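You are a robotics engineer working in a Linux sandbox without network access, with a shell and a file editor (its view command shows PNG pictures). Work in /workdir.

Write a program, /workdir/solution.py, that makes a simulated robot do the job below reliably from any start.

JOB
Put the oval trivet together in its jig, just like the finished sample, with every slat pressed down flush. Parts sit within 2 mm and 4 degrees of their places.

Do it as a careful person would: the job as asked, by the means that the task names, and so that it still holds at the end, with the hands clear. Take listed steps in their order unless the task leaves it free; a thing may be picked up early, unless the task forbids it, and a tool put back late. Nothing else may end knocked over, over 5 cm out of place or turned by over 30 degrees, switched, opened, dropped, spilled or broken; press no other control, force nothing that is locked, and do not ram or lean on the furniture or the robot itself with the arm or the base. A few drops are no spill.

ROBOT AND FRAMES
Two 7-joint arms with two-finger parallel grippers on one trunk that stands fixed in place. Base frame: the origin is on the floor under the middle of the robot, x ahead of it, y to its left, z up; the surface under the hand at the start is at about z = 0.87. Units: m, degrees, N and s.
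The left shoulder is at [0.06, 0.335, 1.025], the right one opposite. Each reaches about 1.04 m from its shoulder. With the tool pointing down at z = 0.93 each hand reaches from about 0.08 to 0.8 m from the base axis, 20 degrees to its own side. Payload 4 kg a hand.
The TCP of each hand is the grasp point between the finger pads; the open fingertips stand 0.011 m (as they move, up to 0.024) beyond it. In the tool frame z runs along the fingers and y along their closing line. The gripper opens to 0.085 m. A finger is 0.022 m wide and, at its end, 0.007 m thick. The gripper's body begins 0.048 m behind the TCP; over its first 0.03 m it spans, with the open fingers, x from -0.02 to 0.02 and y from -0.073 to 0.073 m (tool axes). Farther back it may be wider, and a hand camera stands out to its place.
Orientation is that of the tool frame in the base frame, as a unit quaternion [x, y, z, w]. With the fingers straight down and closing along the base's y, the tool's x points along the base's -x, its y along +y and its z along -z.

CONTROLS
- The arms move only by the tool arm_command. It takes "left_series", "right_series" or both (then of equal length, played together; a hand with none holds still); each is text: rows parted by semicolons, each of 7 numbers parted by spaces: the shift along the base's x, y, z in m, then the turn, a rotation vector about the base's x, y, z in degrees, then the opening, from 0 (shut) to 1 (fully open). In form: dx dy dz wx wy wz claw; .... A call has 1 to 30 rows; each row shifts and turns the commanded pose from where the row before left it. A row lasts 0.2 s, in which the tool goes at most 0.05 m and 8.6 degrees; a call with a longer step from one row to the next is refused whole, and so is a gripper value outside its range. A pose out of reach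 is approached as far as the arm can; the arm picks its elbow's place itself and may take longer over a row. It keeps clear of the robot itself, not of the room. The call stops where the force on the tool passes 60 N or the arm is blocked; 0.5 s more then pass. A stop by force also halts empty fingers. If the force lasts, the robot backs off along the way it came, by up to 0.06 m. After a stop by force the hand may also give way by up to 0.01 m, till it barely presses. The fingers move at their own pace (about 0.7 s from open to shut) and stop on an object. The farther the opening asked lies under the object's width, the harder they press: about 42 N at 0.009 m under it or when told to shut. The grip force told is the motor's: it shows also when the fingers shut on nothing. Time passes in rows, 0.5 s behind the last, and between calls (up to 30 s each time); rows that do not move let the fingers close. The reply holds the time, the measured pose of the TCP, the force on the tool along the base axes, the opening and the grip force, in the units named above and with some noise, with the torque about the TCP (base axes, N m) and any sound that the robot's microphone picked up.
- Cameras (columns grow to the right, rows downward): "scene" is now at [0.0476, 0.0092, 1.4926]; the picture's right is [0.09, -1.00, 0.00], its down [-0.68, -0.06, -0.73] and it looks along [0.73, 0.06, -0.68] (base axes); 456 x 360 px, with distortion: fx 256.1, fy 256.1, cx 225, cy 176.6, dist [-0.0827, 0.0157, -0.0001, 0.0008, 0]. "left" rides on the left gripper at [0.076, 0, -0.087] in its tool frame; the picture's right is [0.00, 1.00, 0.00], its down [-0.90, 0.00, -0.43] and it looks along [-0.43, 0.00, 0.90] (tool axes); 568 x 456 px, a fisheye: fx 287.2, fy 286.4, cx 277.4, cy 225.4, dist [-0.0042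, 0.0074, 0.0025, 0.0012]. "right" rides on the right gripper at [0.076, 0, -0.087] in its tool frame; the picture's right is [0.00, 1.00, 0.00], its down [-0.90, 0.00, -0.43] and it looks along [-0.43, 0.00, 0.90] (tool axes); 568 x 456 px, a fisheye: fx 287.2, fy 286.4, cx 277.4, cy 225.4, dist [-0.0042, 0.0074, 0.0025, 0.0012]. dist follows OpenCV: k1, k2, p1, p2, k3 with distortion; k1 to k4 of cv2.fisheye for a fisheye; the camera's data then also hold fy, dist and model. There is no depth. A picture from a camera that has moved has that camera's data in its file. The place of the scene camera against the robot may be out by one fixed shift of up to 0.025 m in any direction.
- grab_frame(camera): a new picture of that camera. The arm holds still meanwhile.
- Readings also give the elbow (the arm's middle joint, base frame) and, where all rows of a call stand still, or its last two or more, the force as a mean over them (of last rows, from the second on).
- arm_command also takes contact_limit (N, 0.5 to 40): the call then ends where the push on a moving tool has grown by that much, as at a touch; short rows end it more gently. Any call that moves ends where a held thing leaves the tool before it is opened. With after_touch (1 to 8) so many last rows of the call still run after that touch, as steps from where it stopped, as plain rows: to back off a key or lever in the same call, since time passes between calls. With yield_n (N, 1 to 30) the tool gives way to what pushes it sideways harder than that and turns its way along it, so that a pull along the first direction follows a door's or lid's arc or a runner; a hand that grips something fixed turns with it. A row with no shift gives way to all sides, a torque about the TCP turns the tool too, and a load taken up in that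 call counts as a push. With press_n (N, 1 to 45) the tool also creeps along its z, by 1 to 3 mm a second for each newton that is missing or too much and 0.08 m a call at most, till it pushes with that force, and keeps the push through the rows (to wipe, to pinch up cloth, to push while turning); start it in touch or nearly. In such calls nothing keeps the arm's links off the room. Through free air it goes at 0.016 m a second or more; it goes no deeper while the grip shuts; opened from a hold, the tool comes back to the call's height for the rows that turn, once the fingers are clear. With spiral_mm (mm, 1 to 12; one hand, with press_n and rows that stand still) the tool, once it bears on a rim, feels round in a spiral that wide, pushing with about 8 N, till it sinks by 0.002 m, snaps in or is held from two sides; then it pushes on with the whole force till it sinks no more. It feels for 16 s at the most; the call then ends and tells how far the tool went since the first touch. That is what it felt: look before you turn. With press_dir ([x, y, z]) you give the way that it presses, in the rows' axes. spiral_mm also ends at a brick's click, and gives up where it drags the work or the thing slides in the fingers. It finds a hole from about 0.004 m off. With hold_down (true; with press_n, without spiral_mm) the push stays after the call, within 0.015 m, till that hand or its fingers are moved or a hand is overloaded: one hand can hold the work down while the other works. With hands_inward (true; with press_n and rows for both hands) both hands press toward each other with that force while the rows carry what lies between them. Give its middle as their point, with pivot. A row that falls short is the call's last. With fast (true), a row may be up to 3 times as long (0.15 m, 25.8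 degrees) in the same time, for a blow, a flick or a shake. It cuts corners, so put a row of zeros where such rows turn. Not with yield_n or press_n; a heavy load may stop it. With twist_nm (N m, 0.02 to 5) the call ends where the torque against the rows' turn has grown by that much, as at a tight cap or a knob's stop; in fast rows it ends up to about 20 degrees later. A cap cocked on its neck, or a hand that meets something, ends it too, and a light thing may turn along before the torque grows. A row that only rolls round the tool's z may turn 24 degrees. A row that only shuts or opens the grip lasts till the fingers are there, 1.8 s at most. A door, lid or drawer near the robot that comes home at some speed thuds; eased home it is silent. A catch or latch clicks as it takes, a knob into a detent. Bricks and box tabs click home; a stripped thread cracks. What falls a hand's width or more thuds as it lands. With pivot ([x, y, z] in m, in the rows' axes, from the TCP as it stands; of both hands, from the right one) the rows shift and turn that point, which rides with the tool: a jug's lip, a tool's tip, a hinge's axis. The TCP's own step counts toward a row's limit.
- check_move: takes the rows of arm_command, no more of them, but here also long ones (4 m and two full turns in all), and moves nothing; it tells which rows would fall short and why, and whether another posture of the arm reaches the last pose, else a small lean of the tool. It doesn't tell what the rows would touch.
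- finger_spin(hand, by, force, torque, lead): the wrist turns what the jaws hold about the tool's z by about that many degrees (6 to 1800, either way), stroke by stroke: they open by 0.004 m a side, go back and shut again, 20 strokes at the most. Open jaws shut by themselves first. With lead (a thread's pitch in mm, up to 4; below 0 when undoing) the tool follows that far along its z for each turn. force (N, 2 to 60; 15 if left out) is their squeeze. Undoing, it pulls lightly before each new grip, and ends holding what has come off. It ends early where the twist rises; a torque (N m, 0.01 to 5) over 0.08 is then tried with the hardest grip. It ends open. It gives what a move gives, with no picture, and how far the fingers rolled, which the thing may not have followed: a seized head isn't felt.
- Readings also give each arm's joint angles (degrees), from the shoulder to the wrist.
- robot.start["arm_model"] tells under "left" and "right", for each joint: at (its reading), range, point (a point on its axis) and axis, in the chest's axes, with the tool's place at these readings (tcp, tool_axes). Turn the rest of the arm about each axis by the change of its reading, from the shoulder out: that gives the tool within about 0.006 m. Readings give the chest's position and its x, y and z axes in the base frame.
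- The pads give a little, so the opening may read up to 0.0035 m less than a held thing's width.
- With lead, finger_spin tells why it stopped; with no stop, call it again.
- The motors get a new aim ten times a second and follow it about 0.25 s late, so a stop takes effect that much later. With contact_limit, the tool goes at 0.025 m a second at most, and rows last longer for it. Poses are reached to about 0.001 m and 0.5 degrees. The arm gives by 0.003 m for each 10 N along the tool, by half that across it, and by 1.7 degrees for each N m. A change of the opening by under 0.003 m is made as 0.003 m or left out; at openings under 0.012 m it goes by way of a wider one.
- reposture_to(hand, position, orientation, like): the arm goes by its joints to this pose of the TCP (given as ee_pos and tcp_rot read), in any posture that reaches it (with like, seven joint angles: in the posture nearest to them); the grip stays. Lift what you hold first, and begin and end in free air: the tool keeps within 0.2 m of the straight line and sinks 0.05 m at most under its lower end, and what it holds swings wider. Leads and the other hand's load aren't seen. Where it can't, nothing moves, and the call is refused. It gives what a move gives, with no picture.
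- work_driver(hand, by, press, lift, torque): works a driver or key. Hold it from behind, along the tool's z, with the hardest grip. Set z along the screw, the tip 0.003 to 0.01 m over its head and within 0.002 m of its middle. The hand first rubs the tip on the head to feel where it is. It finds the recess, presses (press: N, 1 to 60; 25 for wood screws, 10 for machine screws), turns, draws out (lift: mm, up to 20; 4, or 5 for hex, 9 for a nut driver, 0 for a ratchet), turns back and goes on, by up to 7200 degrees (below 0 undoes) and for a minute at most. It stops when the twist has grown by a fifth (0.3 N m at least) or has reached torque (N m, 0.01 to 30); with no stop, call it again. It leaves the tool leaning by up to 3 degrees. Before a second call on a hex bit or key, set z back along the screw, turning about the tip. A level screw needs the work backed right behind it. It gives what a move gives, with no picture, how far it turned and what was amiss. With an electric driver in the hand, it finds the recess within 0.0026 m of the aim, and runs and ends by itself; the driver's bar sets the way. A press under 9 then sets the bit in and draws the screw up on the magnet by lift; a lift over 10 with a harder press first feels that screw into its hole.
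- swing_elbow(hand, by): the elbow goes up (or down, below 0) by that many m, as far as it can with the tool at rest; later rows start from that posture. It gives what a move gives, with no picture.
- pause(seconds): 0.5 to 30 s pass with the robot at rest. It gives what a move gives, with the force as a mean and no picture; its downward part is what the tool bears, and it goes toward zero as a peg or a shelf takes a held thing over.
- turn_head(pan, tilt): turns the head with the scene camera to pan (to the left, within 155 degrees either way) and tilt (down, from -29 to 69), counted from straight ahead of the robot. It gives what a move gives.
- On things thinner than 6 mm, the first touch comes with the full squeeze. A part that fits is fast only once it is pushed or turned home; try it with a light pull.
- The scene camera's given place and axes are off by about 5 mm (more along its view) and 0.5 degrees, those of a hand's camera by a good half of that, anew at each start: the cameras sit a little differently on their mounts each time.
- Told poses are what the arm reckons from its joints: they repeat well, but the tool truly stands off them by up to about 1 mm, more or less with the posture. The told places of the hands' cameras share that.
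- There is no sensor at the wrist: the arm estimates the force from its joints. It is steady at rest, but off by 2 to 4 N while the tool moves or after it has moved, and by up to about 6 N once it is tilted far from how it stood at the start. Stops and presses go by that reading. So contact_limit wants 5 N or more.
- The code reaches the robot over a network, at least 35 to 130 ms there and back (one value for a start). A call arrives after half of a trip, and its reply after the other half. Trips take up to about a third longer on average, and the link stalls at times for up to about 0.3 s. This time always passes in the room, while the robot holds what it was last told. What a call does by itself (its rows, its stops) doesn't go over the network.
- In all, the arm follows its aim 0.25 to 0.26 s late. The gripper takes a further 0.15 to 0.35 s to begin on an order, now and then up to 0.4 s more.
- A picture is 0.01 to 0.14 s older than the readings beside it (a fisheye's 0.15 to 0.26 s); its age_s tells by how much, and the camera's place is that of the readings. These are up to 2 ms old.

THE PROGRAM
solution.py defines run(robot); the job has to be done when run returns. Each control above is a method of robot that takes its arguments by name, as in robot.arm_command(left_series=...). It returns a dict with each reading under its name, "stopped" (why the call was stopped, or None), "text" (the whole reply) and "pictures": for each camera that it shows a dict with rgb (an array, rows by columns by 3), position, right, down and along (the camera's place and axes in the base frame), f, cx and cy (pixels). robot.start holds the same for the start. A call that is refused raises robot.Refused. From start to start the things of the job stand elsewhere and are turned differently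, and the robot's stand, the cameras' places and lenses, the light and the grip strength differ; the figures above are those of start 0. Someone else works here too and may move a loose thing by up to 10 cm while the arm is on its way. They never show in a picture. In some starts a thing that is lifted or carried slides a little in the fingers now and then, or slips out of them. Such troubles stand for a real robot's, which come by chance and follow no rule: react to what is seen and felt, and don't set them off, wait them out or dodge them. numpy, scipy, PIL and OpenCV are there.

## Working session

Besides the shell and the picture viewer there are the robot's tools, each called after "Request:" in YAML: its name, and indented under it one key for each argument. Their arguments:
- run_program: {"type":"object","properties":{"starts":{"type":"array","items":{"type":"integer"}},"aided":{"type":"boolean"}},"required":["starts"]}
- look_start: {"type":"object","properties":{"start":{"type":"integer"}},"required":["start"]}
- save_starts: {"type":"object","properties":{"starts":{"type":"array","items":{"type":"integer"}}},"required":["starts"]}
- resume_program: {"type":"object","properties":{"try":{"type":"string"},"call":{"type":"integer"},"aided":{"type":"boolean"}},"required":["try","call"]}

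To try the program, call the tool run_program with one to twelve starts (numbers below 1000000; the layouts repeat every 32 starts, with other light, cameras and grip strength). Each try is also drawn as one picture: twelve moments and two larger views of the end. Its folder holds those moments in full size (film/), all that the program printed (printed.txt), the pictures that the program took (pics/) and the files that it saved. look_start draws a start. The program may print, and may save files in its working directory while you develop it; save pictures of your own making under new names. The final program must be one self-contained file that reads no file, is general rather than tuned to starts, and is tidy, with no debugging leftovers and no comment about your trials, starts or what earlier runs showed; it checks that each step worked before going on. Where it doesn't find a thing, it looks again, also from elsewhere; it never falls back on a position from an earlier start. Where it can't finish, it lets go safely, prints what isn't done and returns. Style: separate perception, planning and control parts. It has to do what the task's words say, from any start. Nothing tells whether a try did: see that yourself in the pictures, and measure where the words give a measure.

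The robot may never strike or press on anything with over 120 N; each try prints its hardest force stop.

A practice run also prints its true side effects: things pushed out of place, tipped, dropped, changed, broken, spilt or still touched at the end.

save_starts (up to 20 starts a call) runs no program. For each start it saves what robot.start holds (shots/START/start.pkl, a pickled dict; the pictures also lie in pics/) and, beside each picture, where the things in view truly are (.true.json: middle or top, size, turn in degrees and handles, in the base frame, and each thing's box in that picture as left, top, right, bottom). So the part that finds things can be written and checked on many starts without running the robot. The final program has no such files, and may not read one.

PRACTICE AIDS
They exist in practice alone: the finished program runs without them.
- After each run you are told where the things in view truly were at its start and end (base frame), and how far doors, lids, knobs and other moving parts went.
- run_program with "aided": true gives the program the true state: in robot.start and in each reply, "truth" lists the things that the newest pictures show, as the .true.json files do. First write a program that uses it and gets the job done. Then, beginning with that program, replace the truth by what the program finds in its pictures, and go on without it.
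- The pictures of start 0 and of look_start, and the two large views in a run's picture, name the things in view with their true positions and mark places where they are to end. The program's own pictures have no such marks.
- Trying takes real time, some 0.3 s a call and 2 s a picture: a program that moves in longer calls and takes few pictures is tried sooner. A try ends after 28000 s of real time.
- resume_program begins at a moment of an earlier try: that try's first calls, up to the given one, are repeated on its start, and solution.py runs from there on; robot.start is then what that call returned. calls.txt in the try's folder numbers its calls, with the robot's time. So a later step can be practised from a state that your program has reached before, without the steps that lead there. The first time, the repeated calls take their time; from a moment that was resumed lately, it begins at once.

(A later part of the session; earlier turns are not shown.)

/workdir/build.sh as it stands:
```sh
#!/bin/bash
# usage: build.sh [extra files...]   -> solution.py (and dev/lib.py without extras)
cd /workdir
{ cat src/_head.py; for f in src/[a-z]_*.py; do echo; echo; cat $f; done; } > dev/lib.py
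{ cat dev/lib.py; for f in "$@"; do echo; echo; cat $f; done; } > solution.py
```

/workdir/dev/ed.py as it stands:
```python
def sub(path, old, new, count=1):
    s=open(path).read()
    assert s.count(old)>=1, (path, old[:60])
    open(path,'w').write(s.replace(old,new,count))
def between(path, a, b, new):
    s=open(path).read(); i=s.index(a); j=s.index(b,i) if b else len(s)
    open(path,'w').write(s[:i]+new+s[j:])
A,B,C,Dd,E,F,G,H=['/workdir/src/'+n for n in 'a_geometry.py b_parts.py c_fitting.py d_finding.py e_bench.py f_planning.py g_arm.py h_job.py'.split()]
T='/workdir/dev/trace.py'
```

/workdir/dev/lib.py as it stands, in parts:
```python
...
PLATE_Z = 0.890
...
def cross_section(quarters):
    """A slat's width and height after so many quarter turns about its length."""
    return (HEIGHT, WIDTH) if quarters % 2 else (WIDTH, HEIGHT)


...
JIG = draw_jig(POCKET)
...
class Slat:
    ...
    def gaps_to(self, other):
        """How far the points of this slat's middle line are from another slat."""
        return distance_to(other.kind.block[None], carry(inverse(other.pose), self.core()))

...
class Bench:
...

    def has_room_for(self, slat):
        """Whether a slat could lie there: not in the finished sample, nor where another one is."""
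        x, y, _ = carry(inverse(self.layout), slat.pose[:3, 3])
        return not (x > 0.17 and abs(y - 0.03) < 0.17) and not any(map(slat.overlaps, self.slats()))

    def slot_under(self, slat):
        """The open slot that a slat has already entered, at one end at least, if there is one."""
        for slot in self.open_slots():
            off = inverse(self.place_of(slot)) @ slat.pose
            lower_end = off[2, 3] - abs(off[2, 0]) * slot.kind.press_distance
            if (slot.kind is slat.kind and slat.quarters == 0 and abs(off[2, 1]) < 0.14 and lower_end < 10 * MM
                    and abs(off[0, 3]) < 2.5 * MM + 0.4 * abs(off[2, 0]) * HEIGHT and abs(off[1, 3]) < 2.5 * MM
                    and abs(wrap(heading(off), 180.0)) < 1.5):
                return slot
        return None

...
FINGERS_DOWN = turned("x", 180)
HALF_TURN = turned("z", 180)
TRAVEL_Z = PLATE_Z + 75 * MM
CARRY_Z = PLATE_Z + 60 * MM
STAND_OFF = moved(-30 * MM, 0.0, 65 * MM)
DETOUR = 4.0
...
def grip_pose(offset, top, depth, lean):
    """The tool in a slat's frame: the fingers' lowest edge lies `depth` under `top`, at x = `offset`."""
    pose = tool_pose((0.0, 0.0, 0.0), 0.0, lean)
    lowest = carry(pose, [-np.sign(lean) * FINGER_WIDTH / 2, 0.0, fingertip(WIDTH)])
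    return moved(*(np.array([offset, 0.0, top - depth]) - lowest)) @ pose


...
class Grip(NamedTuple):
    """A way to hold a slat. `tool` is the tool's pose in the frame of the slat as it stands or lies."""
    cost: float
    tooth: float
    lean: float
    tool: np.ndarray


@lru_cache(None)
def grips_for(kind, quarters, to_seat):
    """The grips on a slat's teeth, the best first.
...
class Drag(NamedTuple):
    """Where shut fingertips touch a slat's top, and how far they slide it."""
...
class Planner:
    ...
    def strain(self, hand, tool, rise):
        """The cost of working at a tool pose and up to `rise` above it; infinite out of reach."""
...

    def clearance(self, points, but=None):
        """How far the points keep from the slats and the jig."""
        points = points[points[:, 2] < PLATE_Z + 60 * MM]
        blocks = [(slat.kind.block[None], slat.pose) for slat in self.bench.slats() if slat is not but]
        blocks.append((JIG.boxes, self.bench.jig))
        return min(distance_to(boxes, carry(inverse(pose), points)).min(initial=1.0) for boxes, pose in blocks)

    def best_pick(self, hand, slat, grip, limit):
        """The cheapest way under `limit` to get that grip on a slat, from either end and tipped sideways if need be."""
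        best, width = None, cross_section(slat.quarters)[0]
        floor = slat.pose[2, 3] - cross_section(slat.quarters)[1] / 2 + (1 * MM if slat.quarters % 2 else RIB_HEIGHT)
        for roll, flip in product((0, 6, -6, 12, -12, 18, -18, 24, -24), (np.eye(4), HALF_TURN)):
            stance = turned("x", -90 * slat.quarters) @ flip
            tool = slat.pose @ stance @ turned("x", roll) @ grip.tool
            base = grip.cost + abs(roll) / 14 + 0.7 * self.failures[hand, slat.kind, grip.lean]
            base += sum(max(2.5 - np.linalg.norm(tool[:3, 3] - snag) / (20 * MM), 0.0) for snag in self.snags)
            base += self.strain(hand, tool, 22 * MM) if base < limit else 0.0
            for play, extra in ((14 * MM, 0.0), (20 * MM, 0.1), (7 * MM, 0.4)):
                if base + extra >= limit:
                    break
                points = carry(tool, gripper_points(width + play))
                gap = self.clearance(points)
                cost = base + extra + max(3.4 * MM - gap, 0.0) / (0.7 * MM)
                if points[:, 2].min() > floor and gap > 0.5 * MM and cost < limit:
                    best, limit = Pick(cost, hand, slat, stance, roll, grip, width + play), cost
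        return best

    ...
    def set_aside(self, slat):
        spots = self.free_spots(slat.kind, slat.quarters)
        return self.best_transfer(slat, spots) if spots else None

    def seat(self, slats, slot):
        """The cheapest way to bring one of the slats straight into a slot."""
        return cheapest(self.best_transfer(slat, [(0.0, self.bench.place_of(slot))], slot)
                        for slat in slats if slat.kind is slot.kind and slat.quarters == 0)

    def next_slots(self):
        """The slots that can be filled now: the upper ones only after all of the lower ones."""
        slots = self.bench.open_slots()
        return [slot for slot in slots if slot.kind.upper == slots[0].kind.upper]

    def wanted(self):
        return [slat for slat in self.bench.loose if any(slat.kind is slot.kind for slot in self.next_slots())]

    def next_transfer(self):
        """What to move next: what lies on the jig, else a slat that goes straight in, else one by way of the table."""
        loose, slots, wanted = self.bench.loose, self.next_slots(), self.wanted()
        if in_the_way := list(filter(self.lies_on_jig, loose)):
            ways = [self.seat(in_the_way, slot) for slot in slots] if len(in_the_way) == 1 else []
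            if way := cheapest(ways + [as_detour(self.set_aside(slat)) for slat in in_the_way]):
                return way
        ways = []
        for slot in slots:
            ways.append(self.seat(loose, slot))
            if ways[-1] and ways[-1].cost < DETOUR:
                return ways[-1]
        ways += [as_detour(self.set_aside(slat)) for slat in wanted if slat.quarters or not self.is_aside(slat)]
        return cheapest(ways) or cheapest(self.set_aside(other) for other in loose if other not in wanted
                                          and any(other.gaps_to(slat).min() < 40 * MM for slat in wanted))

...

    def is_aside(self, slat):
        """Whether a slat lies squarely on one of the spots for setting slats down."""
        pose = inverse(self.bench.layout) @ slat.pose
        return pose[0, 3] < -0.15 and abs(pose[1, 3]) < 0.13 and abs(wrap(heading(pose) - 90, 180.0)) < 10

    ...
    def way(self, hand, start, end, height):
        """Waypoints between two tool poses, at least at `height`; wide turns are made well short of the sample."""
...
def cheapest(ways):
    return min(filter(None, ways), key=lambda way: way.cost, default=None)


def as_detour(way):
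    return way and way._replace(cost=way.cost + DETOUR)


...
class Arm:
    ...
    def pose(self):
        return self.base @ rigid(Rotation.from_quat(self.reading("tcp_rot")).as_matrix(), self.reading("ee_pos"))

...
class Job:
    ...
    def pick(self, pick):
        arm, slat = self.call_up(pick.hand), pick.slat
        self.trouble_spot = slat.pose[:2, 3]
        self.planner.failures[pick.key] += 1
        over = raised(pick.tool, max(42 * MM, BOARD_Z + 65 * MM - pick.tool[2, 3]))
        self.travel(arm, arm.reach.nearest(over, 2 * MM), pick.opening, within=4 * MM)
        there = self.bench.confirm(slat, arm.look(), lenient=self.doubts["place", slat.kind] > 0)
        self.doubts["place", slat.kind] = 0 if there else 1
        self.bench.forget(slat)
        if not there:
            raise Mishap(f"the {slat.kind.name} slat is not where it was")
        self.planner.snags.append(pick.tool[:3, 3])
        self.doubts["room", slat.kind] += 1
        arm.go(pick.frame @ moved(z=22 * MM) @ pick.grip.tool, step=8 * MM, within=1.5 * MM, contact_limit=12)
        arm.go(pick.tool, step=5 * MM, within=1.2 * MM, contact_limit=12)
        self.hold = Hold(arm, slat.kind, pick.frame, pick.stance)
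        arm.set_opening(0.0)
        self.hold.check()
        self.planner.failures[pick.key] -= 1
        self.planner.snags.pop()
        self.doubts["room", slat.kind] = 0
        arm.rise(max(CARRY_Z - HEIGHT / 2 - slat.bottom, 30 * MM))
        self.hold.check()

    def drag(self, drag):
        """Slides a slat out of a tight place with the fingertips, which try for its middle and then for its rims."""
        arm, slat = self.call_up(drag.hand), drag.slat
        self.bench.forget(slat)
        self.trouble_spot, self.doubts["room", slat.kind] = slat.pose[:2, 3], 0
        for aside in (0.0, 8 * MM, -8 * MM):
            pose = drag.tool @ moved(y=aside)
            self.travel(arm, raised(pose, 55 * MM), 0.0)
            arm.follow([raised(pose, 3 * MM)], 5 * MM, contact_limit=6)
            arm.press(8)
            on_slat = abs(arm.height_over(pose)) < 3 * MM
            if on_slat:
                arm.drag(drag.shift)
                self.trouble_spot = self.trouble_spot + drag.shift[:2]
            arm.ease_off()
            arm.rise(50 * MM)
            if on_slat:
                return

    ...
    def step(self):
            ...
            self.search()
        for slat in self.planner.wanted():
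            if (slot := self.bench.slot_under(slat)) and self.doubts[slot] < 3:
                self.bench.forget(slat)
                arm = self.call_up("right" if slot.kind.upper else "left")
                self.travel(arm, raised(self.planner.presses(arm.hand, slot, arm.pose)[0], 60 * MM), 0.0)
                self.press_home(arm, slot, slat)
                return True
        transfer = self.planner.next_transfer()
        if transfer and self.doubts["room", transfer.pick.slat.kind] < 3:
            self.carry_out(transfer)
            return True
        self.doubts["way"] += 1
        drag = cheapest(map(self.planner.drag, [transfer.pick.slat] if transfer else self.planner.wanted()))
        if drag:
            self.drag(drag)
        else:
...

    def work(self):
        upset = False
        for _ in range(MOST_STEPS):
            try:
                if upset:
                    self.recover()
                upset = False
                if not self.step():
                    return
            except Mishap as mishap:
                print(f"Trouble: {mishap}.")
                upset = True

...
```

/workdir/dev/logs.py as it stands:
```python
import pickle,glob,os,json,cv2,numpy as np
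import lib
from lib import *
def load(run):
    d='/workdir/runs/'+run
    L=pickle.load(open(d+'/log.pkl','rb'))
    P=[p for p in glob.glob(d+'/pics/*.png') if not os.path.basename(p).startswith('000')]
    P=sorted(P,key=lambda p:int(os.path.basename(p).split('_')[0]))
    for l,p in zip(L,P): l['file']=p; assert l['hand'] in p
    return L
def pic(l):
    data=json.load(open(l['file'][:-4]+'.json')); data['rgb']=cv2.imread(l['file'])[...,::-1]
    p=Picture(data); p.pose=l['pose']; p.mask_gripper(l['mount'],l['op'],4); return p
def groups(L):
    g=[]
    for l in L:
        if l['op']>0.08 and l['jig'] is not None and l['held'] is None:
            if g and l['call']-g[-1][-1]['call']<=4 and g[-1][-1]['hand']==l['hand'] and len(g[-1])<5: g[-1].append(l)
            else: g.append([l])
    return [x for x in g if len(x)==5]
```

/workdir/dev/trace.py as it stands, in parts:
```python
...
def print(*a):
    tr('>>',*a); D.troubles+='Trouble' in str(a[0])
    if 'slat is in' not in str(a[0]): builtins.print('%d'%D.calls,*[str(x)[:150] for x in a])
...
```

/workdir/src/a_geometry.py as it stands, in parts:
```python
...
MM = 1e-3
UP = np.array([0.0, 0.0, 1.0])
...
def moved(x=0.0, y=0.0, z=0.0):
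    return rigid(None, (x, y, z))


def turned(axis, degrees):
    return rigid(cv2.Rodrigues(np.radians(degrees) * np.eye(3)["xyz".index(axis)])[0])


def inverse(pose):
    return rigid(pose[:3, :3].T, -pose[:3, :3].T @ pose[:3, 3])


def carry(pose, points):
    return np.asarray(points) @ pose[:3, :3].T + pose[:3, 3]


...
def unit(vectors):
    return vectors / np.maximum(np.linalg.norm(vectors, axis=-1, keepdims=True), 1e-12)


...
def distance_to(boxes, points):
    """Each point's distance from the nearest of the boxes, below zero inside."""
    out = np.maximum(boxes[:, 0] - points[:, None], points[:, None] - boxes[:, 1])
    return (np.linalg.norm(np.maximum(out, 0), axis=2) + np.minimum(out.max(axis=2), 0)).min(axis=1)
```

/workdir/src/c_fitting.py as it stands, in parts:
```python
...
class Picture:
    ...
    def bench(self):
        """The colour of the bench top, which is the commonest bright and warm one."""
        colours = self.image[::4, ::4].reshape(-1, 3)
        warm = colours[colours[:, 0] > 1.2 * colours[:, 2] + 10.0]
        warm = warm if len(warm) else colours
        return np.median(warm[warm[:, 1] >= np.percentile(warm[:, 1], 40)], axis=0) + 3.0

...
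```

Request:
run_program:
  starts: [5,7,13,14,15,36,44,6,40]
  aided: true

```text
start 5: the program ran to its end; ended at 1161 s after 620 calls; force stops 0; side effects: none; picture: runs/019_start5/film.png
truly, at the start (base frame, m): short maple trivet slat middle [0.489, 0.252, 0.891], turned -90.0 degrees; purpleheart trivet slat middle [0.541, 0.253, 0.891], turned -90.0 degrees; long maple trivet slat middle [0.593, 0.253, 0.891], turned -90.0 degrees; short maple trivet slat middle [0.645, 0.253, 0.891], turned -90.0 degrees; long maple trivet slat middle [0.697, 0.253, 0.891], turned -90.0 degrees; long walnut trivet slat middle [0.615, -0.229, 0.891], turned 0.0 degrees; short walnut trivet slat middle [0.615, -0.271, 0.891], turned 0.0 degrees; cherry trivet slat middle [0.615, -0.313, 0.891], turned 0.0 degrees; padauk trivet slat middle [0.615, -0.355, 0.891], turned 0.0 degrees; short walnut trivet slat middle [0.615, -0.397, 0.891], turned 0.0 degrees; long walnut trivet slat middle [0.615, -0.439, 0.891], turned 0.0 degrees; cherry trivet slat middle [0.615, -0.481, 0.891], turned 0.0 degrees; first trivet parts board middle [0.593, 0.253, 0.877], turned -90.0 degrees; trivet jig middle [0.61, -0.05, 0.884], turned -90.0 degrees
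truly, at the end (base frame, m): short maple trivet slat middle [0.678, -0.05, 0.902], turned -90.0 degrees; purpleheart trivet slat middle [0.61, -0.05, 0.902], turned -90.0 degrees; long maple trivet slat middle [0.644, -0.05, 0.902], turned -90.0 degrees; short maple trivet slat middle [0.542, -0.05, 0.902], turned -90.0 degrees; long maple trivet slat middle [0.576, -0.05, 0.902], turned -90.0 degrees; long walnut trivet slat middle [0.61, -0.084, 0.902], turned 0.0 degrees; short walnut trivet slat middle [0.61, -0.152, 0.902], turned 0.0 degrees; cherry trivet slat middle [0.61, -0.118, 0.902], turned 0.0 degrees; padauk trivet slat middle [0.61, -0.05, 0.902], turned 0.0 degrees; short walnut trivet slat middle [0.61, 0.052, 0.902], turned 0.0 degrees; long walnut trivet slat middle [0.61, -0.016, 0.902], turned 0.0 degrees; cherry trivet slat middle [0.61, 0.018, 0.902], turned 0.0 degrees; second trivet parts board middle [0.615, -0.355, 0.877], turned -90.0 degrees; wooden mallet middle [0.648, -0.56, 0.89], turned -88.0 degrees; first trivet parts board middle [0.593, 0.253, 0.877], turned -90.0 degrees; glue bottle middle [0.82, 0.6, 0.959], turned -70.0 degrees
truly, parts that move: standing dowel slides from 0 (shut) to 21 (open) mm: 0 at the start, 0 to 0 on the way, 0 at the end
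key (0.352, -0.147) 0.0
617 The trivet is together.
repostures 25
tops [0, 0, 0, 0, 0, 0, 0, 0, 0, 0, 0]

start 7: the program ran to its end; ended at 1228 s after 668 calls; force stops 0; side effects: none; picture: runs/019_start7/film.png
truly, at the start (base frame, m): short maple trivet slat middle [0.487, 0.319, 0.891], turned -100.0 degrees; purpleheart trivet slat middle [0.538, 0.311, 0.891], turned -100.0 degrees; long maple trivet slat middle [0.59, 0.302, 0.891], turned -100.0 degrees; short maple trivet slat middle [0.641, 0.293, 0.891], turned -100.0 degrees; long maple trivet slat middle [0.689, 0.363, 0.891], turned 78.0 degrees; long walnut trivet slat middle [0.615, -0.229, 0.891], turned 0.0 degrees; short walnut trivet slat middle [0.615, -0.271, 0.891], turned 0.0 degrees; cherry trivet slat middle [0.615, -0.313, 0.891], turned 0.0 degrees; padauk trivet slat middle [0.615, -0.355, 0.891], turned 0.0 degrees; short walnut trivet slat middle [0.615, -0.397, 0.891], turned 0.0 degrees; long walnut trivet slat middle [0.615, -0.439, 0.891], turned 0.0 degrees; cherry trivet slat middle [0.615, -0.481, 0.891], turned 0.0 degrees; first trivet parts board middle [0.59, 0.302, 0.877], turned -100.0 degrees; trivet jig middle [0.61, -0.05, 0.884], turned -90.0 degrees; second trivet parts board middle [0.615, -0.355, 0.877], turned -90.0 degrees
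truly, at the end (base frame, m): short maple trivet slat middle [0.678, -0.05, 0.902], turned 90.0 degrees; purpleheart trivet slat middle [0.61, -0.05, 0.902], turned 90.0 degrees; long maple trivet slat middle [0.577, -0.05, 0.902], turned 90.0 degrees; short maple trivet slat middle [0.542, -0.05, 0.902], turned -90.0 degrees; long maple trivet slat middle [0.644, -0.05, 0.902], turned 90.0 degrees; long walnut trivet slat middle [0.61, -0.084, 0.902], turned 0.0 degrees; short walnut trivet slat middle [0.61, -0.152, 0.902], turned 0.0 degrees; cherry trivet slat middle [0.61, 0.018, 0.902], turned 0.0 degrees; padauk trivet slat middle [0.61, -0.05, 0.902], turned 0.0 degrees; short walnut trivet slat middle [0.61, 0.052, 0.902], turned 0.0 degrees; long walnut trivet slat middle [0.61, -0.016, 0.902], turned 0.0 degrees; cherry trivet slat middle [0.61, -0.118, 0.902], turned 0.0 degrees; second trivet parts board middle [0.615, -0.355, 0.877], turned -90.0 degrees; first trivet parts board middle [0.59, 0.302, 0.877], turned -100.0 degrees; wooden mallet middle [0.648, -0.56, 0.89], turned -88.0 degrees; glue bottle middle [0.82, 0.6, 0.959], turned -70.0 degrees
truly, parts that move: standing dowel slides from 0 (shut) to 21 (open) mm: 0 at the start, 0 to 0 on the way, 0 at the end
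key (0.44, -0.186) 0.0
665 The trivet is together.
repostures 40
tops [0, 0, 0, 0, 0, 0, 0, 0, 0, 0, 0]

start 13: the program ran to its end; ended at 1114 s after 637 calls; force stops 0; side effects: none; picture: runs/019_start13/film.png
truly, at the start (base frame, m): short maple trivet slat middle [0.49, 0.313, 0.891], turned -92.0 degrees; purpleheart trivet slat middle [0.542, 0.311, 0.891], turned -92.0 degrees; long maple trivet slat middle [0.594, 0.309, 0.891], turned -92.0 degrees; short maple trivet slat middle [0.646, 0.307, 0.891], turned -92.0 degrees; long maple trivet slat middle [0.698, 0.305, 0.891], turned -92.0 degrees; long walnut trivet slat middle [0.615, -0.179, 0.891], turned 0.0 degrees; short walnut trivet slat middle [0.615, -0.221, 0.891], turned 0.0 degrees; cherry trivet slat middle [0.615, -0.263, 0.891], turned 0.0 degrees; padauk trivet slat middle [0.615, -0.305, 0.891], turned 0.0 degrees; short walnut trivet slat middle [0.615, -0.347, 0.891], turned 0.0 degrees; long walnut trivet slat middle [0.615, -0.389, 0.891], turned 0.0 degrees; cherry trivet slat middle [0.615, -0.431, 0.891], turned 0.0 degrees; first trivet parts board middle [0.594, 0.309, 0.877], turned -92.0 degrees; trivet jig middle [0.61, 0.0, 0.884], turned -90.0 degrees
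truly, at the end (base frame, m): short maple trivet slat middle [0.542, 0.0, 0.902], turned -90.0 degrees; purpleheart trivet slat middle [0.61, 0.0, 0.902], turned -90.0 degrees; long maple trivet slat middle [0.576, 0.0, 0.902], turned -90.0 degrees; short maple trivet slat middle [0.678, 0.0, 0.902], turned 90.0 degrees; long maple trivet slat middle [0.644, 0.0, 0.902], turned 90.0 degrees; long walnut trivet slat middle [0.61, -0.034, 0.902], turned 0.0 degrees; short walnut trivet slat middle [0.61, -0.102, 0.902], turned 0.0 degrees; cherry trivet slat middle [0.61, -0.068, 0.902], turned 0.0 degrees; padauk trivet slat middle [0.61, 0.0, 0.902], turned 0.0 degrees; short walnut trivet slat middle [0.61, 0.102, 0.902], turned 0.0 degrees; long walnut trivet slat middle [0.61, 0.034, 0.902], turned 0.0 degrees; cherry trivet slat middle [0.61, 0.068, 0.902], turned 0.0 degrees; first trivet parts board middle [0.594, 0.309, 0.877], turned -92.0 degrees; wooden mallet middle [0.648, -0.51, 0.89], turned -88.0 degrees; second trivet parts board middle [0.615, -0.303, 0.877], turned -90.0 degrees; glue bottle middle [0.82, 0.65, 0.959], turned -70.0 degrees
truly, parts that move: standing dowel slides from 0 (shut) to 21 (open) mm: 0 at the start, 0 to 0 on the way, 0 at the end
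key (0.346, -0.566) 0.0
634 The trivet is together.
repostures 29
tops [0, 0, 0, 0, 0, 0, 0, 0, 0, 0, 0]

start 14: the program ran to its end; ended at 1149 s after 672 calls; force stops 0; side effects: none; picture: runs/019_start14/film.png
truly, at the start (base frame, m): short maple trivet slat middle [0.542, 0.331, 0.891], turned 98.0 degrees; purpleheart trivet slat middle [0.612, 0.377, 0.891], turned -94.0 degrees; long maple trivet slat middle [0.664, 0.373, 0.891], turned -94.0 degrees; short maple trivet slat middle [0.716, 0.37, 0.891], turned -94.0 degrees; long maple trivet slat middle [0.768, 0.366, 0.891], turned -94.0 degrees; long walnut trivet slat middle [0.665, -0.129, 0.891], turned 0.0 degrees; short walnut trivet slat middle [0.788, -0.18, 0.891], turned -176.0 degrees; cherry trivet slat middle [0.665, -0.213, 0.891], turned 0.0 degrees; padauk trivet slat middle [0.665, -0.255, 0.891], turned 0.0 degrees; short walnut trivet slat middle [0.665, -0.297, 0.891], turned 0.0 degrees; long walnut trivet slat middle [0.624, -0.339, 0.891], turned 0.0 degrees; cherry trivet slat middle [0.665, -0.381, 0.891], turned 0.0 degrees; trivet jig middle [0.66, 0.05, 0.884], turned -90.0 degrees; second trivet parts board middle [0.665, -0.255, 0.877], turned -90.0 degrees; first trivet parts board middle [0.664, 0.373, 0.877], turned -94.0 degrees
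truly, at the end (base frame, m): short maple trivet slat middle [0.592, 0.05, 0.902], turned 90.0 degrees; purpleheart trivet slat middle [0.66, 0.05, 0.902], turned 90.0 degrees; long maple trivet slat middle [0.694, 0.05, 0.902], turned 90.0 degrees; short maple trivet slat middle [0.728, 0.05, 0.902], turned 90.0 degrees; long maple trivet slat middle [0.626, 0.05, 0.902], turned -90.0 degrees; long walnut trivet slat middle [0.66, 0.016, 0.902], turned 0.0 degrees; short walnut trivet slat middle [0.66, -0.052, 0.902], turned -180.0 degrees; cherry trivet slat middle [0.66, -0.018, 0.902], turned 0.0 degrees; padauk trivet slat middle [0.66, 0.05, 0.902], turned 0.0 degrees; short walnut trivet slat middle [0.66, 0.152, 0.902], turned 0.0 degrees; long walnut trivet slat middle [0.66, 0.084, 0.902], turned 0.0 degrees; cherry trivet slat middle [0.66, 0.118, 0.902], turned 0.0 degrees; first trivet parts board middle [0.664, 0.373, 0.877], turned -94.0 degrees; wooden mallet middle [0.698, -0.46, 0.89], turned -88.0 degrees; second trivet parts board middle [0.665, -0.255, 0.877], turned -90.0 degrees
truly, parts that move: standing dowel slides from 0 (shut) to 21 (open) mm: 0 at the start, 0 to 0 on the way, 0 at the end; standing screw slides from 0 (shut) to 20 (open) mm: 0 at the start, 0 to 0 on the way, 0 at the end
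key (0.407, -0.11) 0.0
669 The trivet is together.
repostures 38
tops [0, 0, 0, 0, 0, 0, 0, 0, 0, 0, 0]

start 15: the program ran to its end; ended at 1134 s after 658 calls; force stops 1, the hardest at 60 N; side effects: none; picture: runs/019_start15/film.png
truly, at the start (base frame, m): short maple trivet slat middle [0.557, 0.331, 0.891], turned -82.0 degrees; purpleheart trivet slat middle [0.608, 0.338, 0.891], turned -82.0 degrees; long maple trivet slat middle [0.66, 0.345, 0.891], turned -82.0 degrees; short maple trivet slat middle [0.711, 0.352, 0.891], turned -82.0 degrees; long maple trivet slat middle [0.799, 0.337, 0.891], turned -80.0 degrees; long walnut trivet slat middle [0.665, -0.179, 0.891], turned 0.0 degrees; short walnut trivet slat middle [0.665, -0.221, 0.891], turned 0.0 degrees; cherry trivet slat middle [0.665, -0.263, 0.891], turned 0.0 degrees; padauk trivet slat middle [0.665, -0.305, 0.891], turned 0.0 degrees; short walnut trivet slat middle [0.796, -0.21, 0.891], turned -175.0 degrees; long walnut trivet slat middle [0.665, -0.389, 0.891], turned 0.0 degrees; cherry trivet slat middle [0.665, -0.431, 0.891], turned 0.0 degrees; first trivet parts board middle [0.66, 0.345, 0.877], turned -82.0 degrees
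truly, at the end (base frame, m): short maple trivet slat middle [0.593, 0.0, 0.902], turned -90.0 degrees; purpleheart trivet slat middle [0.66, 0.0, 0.902], turned 90.0 degrees; long maple trivet slat middle [0.694, 0.0, 0.902], turned 90.0 degrees; short maple trivet slat middle [0.728, 0.0, 0.902], turned -90.0 degrees; long maple trivet slat middle [0.626, 0.0, 0.902], turned -90.0 degrees; long walnut trivet slat middle [0.66, -0.034, 0.902], turned 0.0 degrees; short walnut trivet slat middle [0.66, 0.102, 0.902], turned 0.0 degrees; cherry trivet slat middle [0.66, 0.068, 0.902], turned 0.0 degrees; padauk trivet slat middle [0.66, 0.0, 0.902], turned 0.0 degrees; short walnut trivet slat middle [0.66, -0.102, 0.902], turned 180.0 degrees; long walnut trivet slat middle [0.66, 0.034, 0.902], turned 0.0 degrees; cherry trivet slat middle [0.66, -0.068, 0.902], turned 0.0 degrees; first trivet parts board middle [0.66, 0.345, 0.877], turned -82.0 degrees; second trivet parts board middle [0.665, -0.305, 0.877], turned -90.0 degrees; wooden mallet middle [0.698, -0.51, 0.89], turned -88.0 degrees; glue bottle middle [0.87, 0.65, 0.959], turned -70.0 degrees
truly, parts that move: standing dowel slides from 0 (shut) to 21 (open) mm: 0 at the start, 0 to 0 on the way, 0 at the end; standing screw slides from 0 (shut) to 20 (open) mm: 0 at the start, 0 to 0 on the way, 0 at the end
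key (0.399, -0.55) 0.0
415 Trouble: the right arm was stopped: stopped in row 4 (right hand): the held thing left the tool; the commanded pose is now the measured one.
655 The trivet is together.
repostures 31
tops [0, 0, 0, 0, 0, 0, 0, 0, 0, 0, 0]

start 36: the program ran to its end; ended at 1212 s after 659 calls; force stops 0; side effects: none; picture: runs/019_start36/film.png
truly, at the start (base frame, m): short maple trivet slat middle [0.578, 0.255, 0.891], turned -90.0 degrees; purpleheart trivet slat middle [0.63, 0.255, 0.891], turned -90.0 degrees; long maple trivet slat middle [0.682, 0.255, 0.891], turned -90.0 degrees; short maple trivet slat middle [0.805, 0.156, 0.891], turned 86.0 degrees; long maple trivet slat middle [0.786, 0.254, 0.891], turned -90.0 degrees; long walnut trivet slat middle [0.665, -0.229, 0.891], turned 0.0 degrees; short walnut trivet slat middle [0.665, -0.271, 0.891], turned 0.0 degrees; cherry trivet slat middle [0.665, -0.313, 0.891], turned 0.0 degrees; padauk trivet slat middle [0.665, -0.355, 0.891], turned 0.0 degrees; short walnut trivet slat middle [0.665, -0.397, 0.891], turned 0.0 degrees; long walnut trivet slat middle [0.665, -0.439, 0.891], turned 0.0 degrees; cherry trivet slat middle [0.665, -0.481, 0.891], turned 0.0 degrees
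truly, at the end (base frame, m): short maple trivet slat middle [0.728, -0.05, 0.902], turned -90.0 degrees; purpleheart trivet slat middle [0.66, -0.05, 0.902], turned 90.0 degrees; long maple trivet slat middle [0.694, -0.05, 0.902], turned 90.0 degrees; short maple trivet slat middle [0.592, -0.05, 0.902], turned 90.0 degrees; long maple trivet slat middle [0.626, -0.05, 0.902], turned -90.0 degrees; long walnut trivet slat middle [0.66, -0.084, 0.902], turned 0.0 degrees; short walnut trivet slat middle [0.66, -0.152, 0.902], turned 0.0 degrees; cherry trivet slat middle [0.66, 0.018, 0.902], turned 0.0 degrees; padauk trivet slat middle [0.66, -0.05, 0.902], turned 0.0 degrees; short walnut trivet slat middle [0.66, 0.052, 0.902], turned 0.0 degrees; long walnut trivet slat middle [0.66, -0.016, 0.902], turned 0.0 degrees; cherry trivet slat middle [0.66, -0.118, 0.902], turned 0.0 degrees; second trivet parts board middle [0.665, -0.355, 0.877], turned -90.0 degrees; wooden mallet middle [0.698, -0.56, 0.89], turned -88.0 degrees; first trivet parts board middle [0.684, 0.255, 0.877], turned -90.0 degrees; glue bottle middle [0.87, 0.6, 0.959], turned -70.0 degrees
truly, parts that move: standing dowel slides from 0 (shut) to 21 (open) mm: 0 at the start, 0 to 0 on the way, 0 at the end; standing screw slides from 0 (shut) to 20 (open) mm: 0 at the start, 0 to 0 on the way, 0 at the end
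key (0.336, -0.591) 0.0
656 The trivet is together.
repostures 31
tops [0, 0, 0, 0, 0, 0, 0, 0, 0, 0, 0]

start 44: the program ran to its end; ended at 1272 s after 706 calls; force stops 0; side effects: none; picture: runs/019_start44/film.png
truly, at the start (base frame, m): short maple trivet slat middle [0.597, 0.378, 0.891], turned 79.0 degrees; purpleheart trivet slat middle [0.632, 0.29, 0.891], turned -99.0 degrees; long maple trivet slat middle [0.684, 0.282, 0.891], turned -99.0 degrees; short maple trivet slat middle [0.735, 0.274, 0.891], turned -99.0 degrees; long maple trivet slat middle [0.825, 0.296, 0.891], turned -76.0 degrees; long walnut trivet slat middle [0.715, -0.229, 0.891], turned 0.0 degrees; short walnut trivet slat middle [0.715, -0.271, 0.891], turned 0.0 degrees; cherry trivet slat middle [0.715, -0.313, 0.891], turned 0.0 degrees; padauk trivet slat middle [0.715, -0.355, 0.891], turned 0.0 degrees; short walnut trivet slat middle [0.715, -0.397, 0.891], turned 0.0 degrees; long walnut trivet slat middle [0.715, -0.439, 0.891], turned 0.0 degrees; cherry trivet slat middle [0.715, -0.481, 0.891], turned 0.0 degrees; first trivet parts board middle [0.684, 0.282, 0.877], turned -99.0 degrees; trivet jig middle [0.71, -0.05, 0.884], turned -90.0 degrees
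truly, at the end (base frame, m): short maple trivet slat middle [0.642, -0.05, 0.902], turned -90.0 degrees; purpleheart trivet slat middle [0.71, -0.05, 0.902], turned 90.0 degrees; long maple trivet slat middle [0.744, -0.05, 0.902], turned -90.0 degrees; short maple trivet slat middle [0.778, -0.05, 0.902], turned -90.0 degrees; long maple trivet slat middle [0.676, -0.05, 0.902], turned -90.0 degrees; long walnut trivet slat middle [0.71, -0.084, 0.902], turned 0.0 degrees; short walnut trivet slat middle [0.71, -0.152, 0.902], turned 0.0 degrees; cherry trivet slat middle [0.71, -0.118, 0.902], turned 0.0 degrees; padauk trivet slat middle [0.71, -0.05, 0.902], turned 0.0 degrees; short walnut trivet slat middle [0.71, 0.052, 0.902], turned 0.0 degrees; long walnut trivet slat middle [0.71, -0.016, 0.902], turned 0.0 degrees; cherry trivet slat middle [0.71, 0.018, 0.902], turned 0.0 degrees; second trivet parts board middle [0.715, -0.355, 0.877], turned -90.0 degrees; first trivet parts board middle [0.684, 0.282, 0.877], turned -99.0 degrees; wooden mallet middle [0.748, -0.56, 0.89], turned -88.0 degrees
truly, parts that move: standing dowel slides from 0 (shut) to 21 (open) mm: 0 at the start, 0 to 0 on the way, 0 at the end
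key (0.43, -0.575) 0.0
703 The trivet is together.
repostures 52
tops [0, 0, 0, 0, 0, 0, 0, 0, 0, 0, 0]

start 6: the program ran to its end; ended at 1584 s after 659 calls; force stops 0; side effects: none; picture: runs/019_start6/film.png
truly, at the start (base frame, m): short maple trivet slat middle [0.473, 0.482, 0.891], turned 49.0 degrees; purpleheart trivet slat middle [0.563, 0.405, 0.891], turned -90.0 degrees; long maple trivet slat middle [0.615, 0.405, 0.891], turned -90.0 degrees; short maple trivet slat middle [0.752, 0.419, 0.891], turned -93.0 degrees; long maple trivet slat middle [0.695, 0.457, 0.891], turned 90.0 degrees; long walnut trivet slat middle [0.615, -0.079, 0.891], turned 0.0 degrees; short walnut trivet slat middle [0.555, -0.119, 0.891], turned -2.0 degrees; cherry trivet slat middle [0.615, -0.163, 0.891], turned 0.0 degrees; padauk trivet slat middle [0.615, -0.205, 0.891], turned 0.0 degrees; short walnut trivet slat middle [0.615, -0.247, 0.891], turned 0.0 degrees; long walnut trivet slat middle [0.615, -0.289, 0.891], turned 0.0 degrees; cherry trivet slat middle [0.615, -0.331, 0.891], turned 0.0 degrees; wooden mallet middle [0.648, -0.41, 0.89], turned -88.0 degrees; trivet jig middle [0.61, 0.1, 0.884], turned -90.0 degrees
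truly, at the end (base frame, m): short maple trivet slat middle [0.678, 0.1, 0.902], turned -90.0 degrees; purpleheart trivet slat middle [0.61, 0.1, 0.902], turned -90.0 degrees; long maple trivet slat middle [0.644, 0.1, 0.902], turned -90.0 degrees; short maple trivet slat middle [0.564, 0.1, 0.902], turned -90.0 degrees; long maple trivet slat middle [0.576, 0.1, 0.902], turned 90.0 degrees; long walnut trivet slat middle [0.615, -0.079, 0.891], turned 0.0 degrees; short walnut trivet slat middle [0.555, -0.119, 0.891], turned -2.0 degrees; cherry trivet slat middle [0.615, -0.163, 0.891], turned 0.0 degrees; padauk trivet slat middle [0.615, -0.205, 0.891], turned 0.0 degrees; short walnut trivet slat middle [0.615, -0.247, 0.891], turned 0.0 degrees; long walnut trivet slat middle [0.615, -0.289, 0.891], turned 0.0 degrees; cherry trivet slat middle [0.615, -0.331, 0.891], turned 0.0 degrees; first trivet parts board middle [0.615, 0.405, 0.877], turned -90.0 degrees; wooden mallet middle [0.648, -0.41, 0.89], turned -88.0 degrees; second trivet parts board middle [0.615, -0.205, 0.877], turned -90.0 degrees; glue bottle middle [0.82, 0.75, 0.959], turned -70.0 degrees
truly, parts that move: standing dowel slides from 0 (shut) to 21 (open) mm: 0 at the start, 0 to 0 on the way, 0 at the end
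key (0.326, -0.577) 0.35
174 Trouble: forced drop.
264 Trouble: forced drop.
286 Trouble: the left arm fell short of its pose.
313 Trouble: forced drop.
337 Trouble: forced drop.
398 Trouble: forced drop.
640 Trouble: the long walnut slat is not where it was.
656 Not done. These slats are not in the jig: short maple, padauk, long walnut, long walnut, cherry, cherry, short walnut, short walnut.
repostures 65
tops [-11, -11, -11, -11, -11, -11, -11, 0, 0, 0, 0, 0]

start 40: the program ran to its end; ended at 1172 s after 647 calls; force stops 0; side effects: none; picture: runs/019_start40/film.png
truly, at the start (base frame, m): short maple trivet slat middle [0.439, 0.214, 0.891], turned 18.0 degrees; purpleheart trivet slat middle [0.501, 0.401, 0.891], turned -93.0 degrees; long maple trivet slat middle [0.571, 0.314, 0.891], turned -89.0 degrees; short maple trivet slat middle [0.611, 0.253, 0.891], turned -78.0 degrees; long maple trivet slat middle [0.674, 0.315, 0.891], turned -89.0 degrees; long walnut trivet slat middle [0.565, -0.179, 0.891], turned 0.0 degrees; short walnut trivet slat middle [0.565, -0.221, 0.891], turned 0.0 degrees; cherry trivet slat middle [0.565, -0.263, 0.891], turned 0.0 degrees; padauk trivet slat middle [0.698, -0.27, 0.891], turned -99.0 degrees; short walnut trivet slat middle [0.565, -0.347, 0.891], turned 0.0 degrees; long walnut trivet slat middle [0.565, -0.389, 0.891], turned 0.0 degrees; cherry trivet slat middle [0.565, -0.431, 0.891], turned 0.0 degrees; trivet jig middle [0.56, 0.0, 0.884], turned -90.0 degrees; second trivet parts board middle [0.565, -0.305, 0.877], turned -90.0 degrees; first trivet parts board middle [0.571, 0.314, 0.877], turned -89.0 degrees
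truly, at the end (base frame, m): short maple trivet slat middle [0.628, 0.0, 0.902], turned -90.0 degrees; purpleheart trivet slat middle [0.56, 0.0, 0.902], turned -90.0 degrees; long maple trivet slat middle [0.526, 0.0, 0.902], turned -90.0 degrees; short maple trivet slat middle [0.492, 0.0, 0.902], turned -90.0 degrees; long maple trivet slat middle [0.594, 0.0, 0.902], turned -90.0 degrees; long walnut trivet slat middle [0.56, -0.034, 0.902], turned 0.0 degrees; short walnut trivet slat middle [0.56, -0.102, 0.902], turned 0.0 degrees; cherry trivet slat middle [0.56, -0.068, 0.902], turned 0.0 degrees; padauk trivet slat middle [0.56, 0.0, 0.902], turned 180.0 degrees; short walnut trivet slat middle [0.56, 0.102, 0.902], turned 0.0 degrees; long walnut trivet slat middle [0.56, 0.034, 0.902], turned 0.0 degrees; cherry trivet slat middle [0.56, 0.068, 0.902], turned 0.0 degrees; wooden mallet middle [0.598, -0.51, 0.89], turned -88.0 degrees; first trivet parts board middle [0.571, 0.314, 0.877], turned -89.0 degrees; second trivet parts board middle [0.565, -0.303, 0.877], turned -90.0 degrees; glue bottle middle [0.77, 0.65, 0.959], turned -70.0 degrees
truly, parts that move: standing dowel slides from 0 (shut) to 21 (open) mm: 0 at the start, 0 to 0 on the way, 0 at the end
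key (0.362, -0.136) 0.0
644 The trivet is together.
repostures 36
tops [0, 0, 0, 0, 0, 0, 0, 0, 0, 0, 0]
```

```bash
cd /workdir; grep -E "survey|Trouble|==|SHORT|FORCED|confirm False|handover" runs/019_start6/trace.txt | sed -n 3,200p | cut -c1-210 | awk '$1<470 || $1>625'; cd dev; python3 - <<'E'
from logs import *
for l in load('019_start6'):
    if 398<l['call']<415: print(l['call'],l['file'])
E
```

```text
92 164s == short maple left tooth 17 lean 25 roll 0 op 26 cost 0.6 from [472.6 482.2 892.2] to 0
129 234s == long maple left tooth 17 lean 25 roll 0 op 26 cost 0.2 from [614.3 405.5 891.1] to 1
164 296s == purpleheart left tooth 17 lean 25 roll 0 op 26 cost 0.2 from [562.3 405.1 891.1] to 2
173 312s    FORCED DROP carry 8 11
174 314s >> Trouble: forced drop.
187 331s survey [609.8 100.2] True gone [] new ['purpleheart [610.0 100.0 909.0] h90 q0'] missing []
222 442s == long maple left tooth 17 lean 25 roll 0 op 26 cost 0.2 from [694.2 457.7 891.1] to 3
254 496s == short maple left tooth 17 lean 25 roll 0 op 26 cost 0.2 from [751.4 419.6 891.0] to 4
263 511s    FORCED DROP rise 5 8
264 513s >> Trouble: forced drop.
278 533s survey [750.9 419.0] True gone [] new ['short maple [778.0 415.0 876.0] h85 q1'] missing []
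278 533s == short maple left tooth -17 lean 15 roll -6 op 38 cost 5.4 from [778.5 415.5 876.2] to [449.8 100.1 876.0]
286 571s   SHORT [773.8 392.2 899.2] [ 1.9  0.2 -6.5  0.2  0.1 -0.4] slack 32 [2.0, 59.7, 3.2, 36.7, 12.1, 76.6, -88.6]
286 571s >> Trouble: the left arm fell short of its pose.
300 591s survey [778.5 415.5] True gone [] new ['short maple [778.0 415.0 877.0] h85 q1'] missing []
300 591s == short maple left tooth 51 lean 25 roll -6 op 38 cost 6.0 from [778.1 415.5 876.8] to [449.8 100.1 876.0]
311 630s   handover None
312 634s    FORCED DROP carry 13 16
313 636s >> Trouble: forced drop.
326 654s survey [449.4 100.2] True gone [] new ['short maple [412.0 104.0 877.0] h85 q3'] missing []
326 654s == short maple right tooth -17 lean 25 roll 0 op 38 cost 4.2 from [412.5 103.7 877.0] to [349.8  99.9 876.0]
336 693s    FORCED DROP rise 4 8
337 694s >> Trouble: forced drop.
353 718s survey [412.6 103.7] True gone [] new ['short maple [413.0 103.0 877.0] h94 q3'] missing []
353 718s == short maple right tooth -17 lean 25 roll 0 op 38 cost 4.3 from [413.2 102.7 877.1] to [349.8  99.9 876.0]
364 760s   handover ('0.7', array([ 380.0, -100.0,  950.0,   23.4,   33.4,  106.1]), 'left', '-51')
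386 810s == short maple right tooth 17 lean 25 roll 0 op 26 cost 0.1 from [450.4 100.3 882.0] to 4
397 833s    FORCED DROP carry 3 6
398 834s >> Trouble: forced drop.
414 859s survey [542.1 100.4] True gone [] new ['short maple [564.0 101.0 902.0] h90 q2'] missing []
425 900s survey [542.1 100.4] True gone [] new ['long walnut [615.0 -79.0 891.0] h0 q0', 'cherry [ 616.0 -163.0  891.0] h0 q0', 'short walnut [ 555.0 -119.0  891.0] h178 q0', 'short maple [564.0 101.0 902.0] h9
436 941s survey [609.8 100.4] True gone [] new ['long walnut [676.0 104.0 882.0] h91 q0'] missing ['cherry', 'short walnut']
447 982s survey [409.5 250.0] True gone [] new [] missing ['cherry', 'short walnut']
461 1024s survey [410.1 -50.0] True gone [] new ['short walnut [ 616.0 -247.0  891.0] h0 q0'] missing ['cherry']
637 1521s survey [ 610.5 -229.6] True gone [] new ['cherry [ 615.0 -331.0  891.0] h0 q0'] missing []
637 1521s == long walnut left tooth -17 lean 25 roll 0 op 38 cost 4.6 from [566.9 -20.7 935.7] to [449.8 100.1 876.0]
640 1538s   confirm False (0.15 0.12 191) [ 0.5  0.0 -2.6 -0.0  2.4  0.0] true-est [-48.6 -47.3 -55.8]
640 1538s >> Trouble: the long walnut slat is not where it was.
654 1558s survey [566.9 -20.7] True gone [] new ['long walnut [ 616.0 -289.0  891.0] h0 q0'] missing []
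406 /workdir/runs/019_start6/pics/456_left.png
408 /workdir/runs/019_start6/pics/458_left.png
410 /workdir/runs/019_start6/pics/460_left.png
412 /workdir/runs/019_start6/pics/462_left.png
414 /workdir/runs/019_start6/pics/464_left.png
```

```bash
cd /workdir/dev
python3 - <<'E'
from ed import *
between(E,'    def has_room_for','    def slot_under','''    def has_room_for(self, slat):
        """Whether a slat could lie there: not in the finished sample, nor in the jig, nor where another one is."""
        x, y, _ = carry(inverse(self.layout), slat.pose[:3, 3])
        sunk = distance_to(JIG.boxes[:1], carry(inverse(self.jig), slat.core())) < 0.0
        return not (x > 0.17 and abs(y - 0.03) < 0.17 or sunk.mean() > 0.2 or any(map(slat.overlaps, self.slats())))

''')
between(F,'    def clearance','    def best_pick','''    def gaps(self, points, but=None):
        """How far each of the points keeps from the slats and the jig."""
        blocks = [(slat.kind.block[None], slat.pose) for slat in self.bench.slats() if slat is not but]
        blocks.append((JIG.boxes, self.bench.jig))
        return np.min([distance_to(boxes, carry(inverse(pose), points)) for boxes, pose in blocks], axis=0)

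    def clearance(self, points, but=None):
        return self.gaps(points[points[:, 2] < PLATE_Z + 60 * MM], but).min(initial=1.0)

''')
between(F,'    def next_transfer','    def is_aside','''    def next_move(self):
        """The next transfer, or else a drag that makes room for a grip. What lies on the jig comes first."""
        on_jig = list(filter(self.lies_on_jig, self.bench.loose))
        for slats, plan in ((on_jig, self.clear_jig), (self.wanted(), self.next_transfer)):
            transfer = plan(slats)
            if transfer and self.failures["room", transfer.pick.slat.kind] < 3:
                return transfer
            if move := cheapest(map(self.drag, [transfer.pick.slat] if transfer else slats)) or transfer:
                return move
        return None

    def clear_jig(self, slats):
        ways = [self.seat(slats, slot) for slot in self.next_slots()] if len(slats) == 1 else []
        return cheapest(ways + [as_detour(self.set_aside(slat)) for slat in slats])

    def next_transfer(self, wanted):
        """A slat that goes straight in, else one by way of the table, else one that is in the way of these."""
        ways = []
        for slot in self.next_slots():
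            ways.append(self.seat(wanted, slot))
            if ways[-1] and ways[-1].cost < DETOUR:
                return ways[-1]
        ways += [as_detour(self.set_aside(slat)) for slat in wanted if slat.quarters or not self.is_aside(slat)]
        return cheapest(ways) or cheapest(self.set_aside(other) for other in self.bench.loose if other not in wanted
                                          and any(other.gaps_to(slat).min() < 40 * MM for slat in wanted))

    def shifts(self, slat):
        """(cost, shift) for sliding a slat: best lengthwise toward the open table, else sideways off its neighbour."""
        along, core = unit(slat.pose[:3, 0] * [1, 1, 0]), slat.core()
        for distance in (0.17, 0.11, 0.06, -0.06, -0.11, -0.17):
            swept = np.vstack([core + share * distance * along for share in (0.3, 0.6, 1.0)])
            x, y, _ = carry(inverse(self.bench.layout), core + distance * along).T
            if self.clearance(swept, but=slat) > 3 * MM and x.min() > -0.33 and np.abs(y).max() < 0.56:
                yield np.hypot(x.mean() + 0.22, y.mean() / 2) / 0.04, distance * along
        for across in (np.cross(UP, along), np.cross(along, UP)):
            blocked = np.mean(self.gaps(core + (cross_section(slat.quarters)[0] / 2 + 9 * MM) * across, slat) < 4 * MM)
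            if blocked < 0.7:
                yield 12.0 + 10.0 * blocked, 25 * MM * across

    def drag(self, slat):
        """How to slide a slat that can't be gripped where it lies; each way is tried once."""
        ways = []
        for (cost, shift), hand, flip, lean in product(self.shifts(slat), self.reaches, FLIPS, (15, 30, 45)):
            frame = slat.pose @ turned("x", -90 * slat.quarters) @ flip
            frame = frame @ moved(y=3 * MM * unit(shift) @ frame[:3, 1])
            tool = frame @ grip_pose(0.0, cross_section(slat.quarters)[1] / 2, 0.0, lean)
            cost += lean / 60 + sum(self.strain(hand, pose, 30 * MM) for pose in (tool, moved(*shift) @ tool))
            ways.append(Drag(cost, hand, slat, tool, shift))
        return cheapest(way for way in ways if np.isfinite(way.cost) and not self.failures[way.key])

''')
sub(F,'''    tool: np.ndarray
    shift: np.ndarray
''','''    tool: np.ndarray
    shift: np.ndarray

    key = property(lambda self: (self.slat.kind, *np.rint(unit(self.shift)), *np.rint(self.slat.pose[:2, 3] / 0.05)))
''')
s=open(F).read().replace('(np.eye(4), HALF_TURN)','FLIPS').replace('HALF_TURN = turned("z", 180)\n','HALF_TURN = turned("z", 180)\nFLIPS = (np.eye(4), HALF_TURN)\n'); open(F,'w').write(s)
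sub(H,'''        self.planner.failures[pick.key] += 1
''','''        failures = self.planner.failures
        failures[pick.key] += 1
''')
sub(H,'''self.doubts["room", slat.kind] += 1''','''failures["room", slat.kind] += 1''')
sub(H,'''        self.planner.failures[pick.key] -= 1
        self.planner.snags.pop()
        self.doubts["room", slat.kind] = 0
''','''        self.planner.snags.pop()
        failures[pick.key] -= 1
        del failures["room", slat.kind]
''')
sub(H,'''        self.trouble_spot, self.doubts["room", slat.kind] = slat.pose[:2, 3], 0
''','''        self.trouble_spot = slat.pose[:2, 3]
        self.planner.failures[drag.key] += 1
        del self.planner.failures["room", slat.kind]
''')
between(H,'        transfer = self.planner.next_transfer()','    def work','''        move = self.planner.next_move()
        if move:
            (self.drag if isinstance(move, Drag) else self.carry_out)(move)
        else:
            self.doubts = Counter(way=self.doubts["way"] + 1)
            self.bench.loose, self.planner.failures, self.lost = [], Counter(), Counter()
        return self.doubts["way"] < 3

''')
E
cd ..; ./build.sh dev/trace.py;  awk 'length>120{print FILENAME": "FNR": "$0}' src/*.py; cat dev/p1.py | head -40
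```

```text
from viz import *
from truth import things
import time
KN={k.name:k for k in KINDS}
def scene(n):
    st=pickle.load(open(f'/workdir/shots/{n}/start.pkl','rb')); T=things(n)
    j=[t for t in T if t['name']=='trivet jig']
    if j: c=j[0]['centre']
    else:
        u=[t['centre'] for t in T if 'padauk' in t['name']][0]; c=(round((u[0]-0.01)/0.05)*0.05+0.01,round((u[1]+0.305)/0.05)*0.05)
    b=Bench(moved(c[0],c[1],PLATE_Z))
    b.loose=[Slat(KN[t['name'][:-12]],moved(*t['centre'])@turned('z',t['yaw'])) for t in T if 'slat' in t['name']]
    return b,Planner(b,{h:Reach(st,h) for h in ('right','left')})
def desc(t,pl):
    p=t.pick; r=pl.reaches[p.hand]
    return '%s%s/%s t%d l%d r%d o%d c%.1f'%(''.join(w[0] for w in p.slat.kind.name.split()),'' if t.slot else '*',p.hand[0],p.grip.tooth*1000,p.grip.lean,p.roll,p.opening*1000,t.cost)
if __name__=='__main__':
  for n in map(int,sys.argv[1:]):
    b,pl=scene(n); t0=time.time(); out=[]
    print(n,b.jig[:2,3],len(b.loose),end=' ')
    while b.open_slots() and len(out)<20:
        t=pl.next_transfer()
        if t is None: out.append('NONE'); break
        b.forget(t.pick.slat)
        if t.slot:
            b.filled.append(t.slot); P=pl.presses(t.pick.hand,t.slot,t.goal@t.pick.grip.tool); sl=min(pl.reaches[t.pick.hand].slack(raised(q,0.025)) for q in P)
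            if sl<0.004: out.append('PRESS%.0f'%(sl*1000))
        else: b.loose.append(Slat(t.pick.slat.kind,t.goal))
        if t.cost>1.3: out.append(desc(t,pl))
    print('%.1fs'%(time.time()-t0),' | '.join(out))
```

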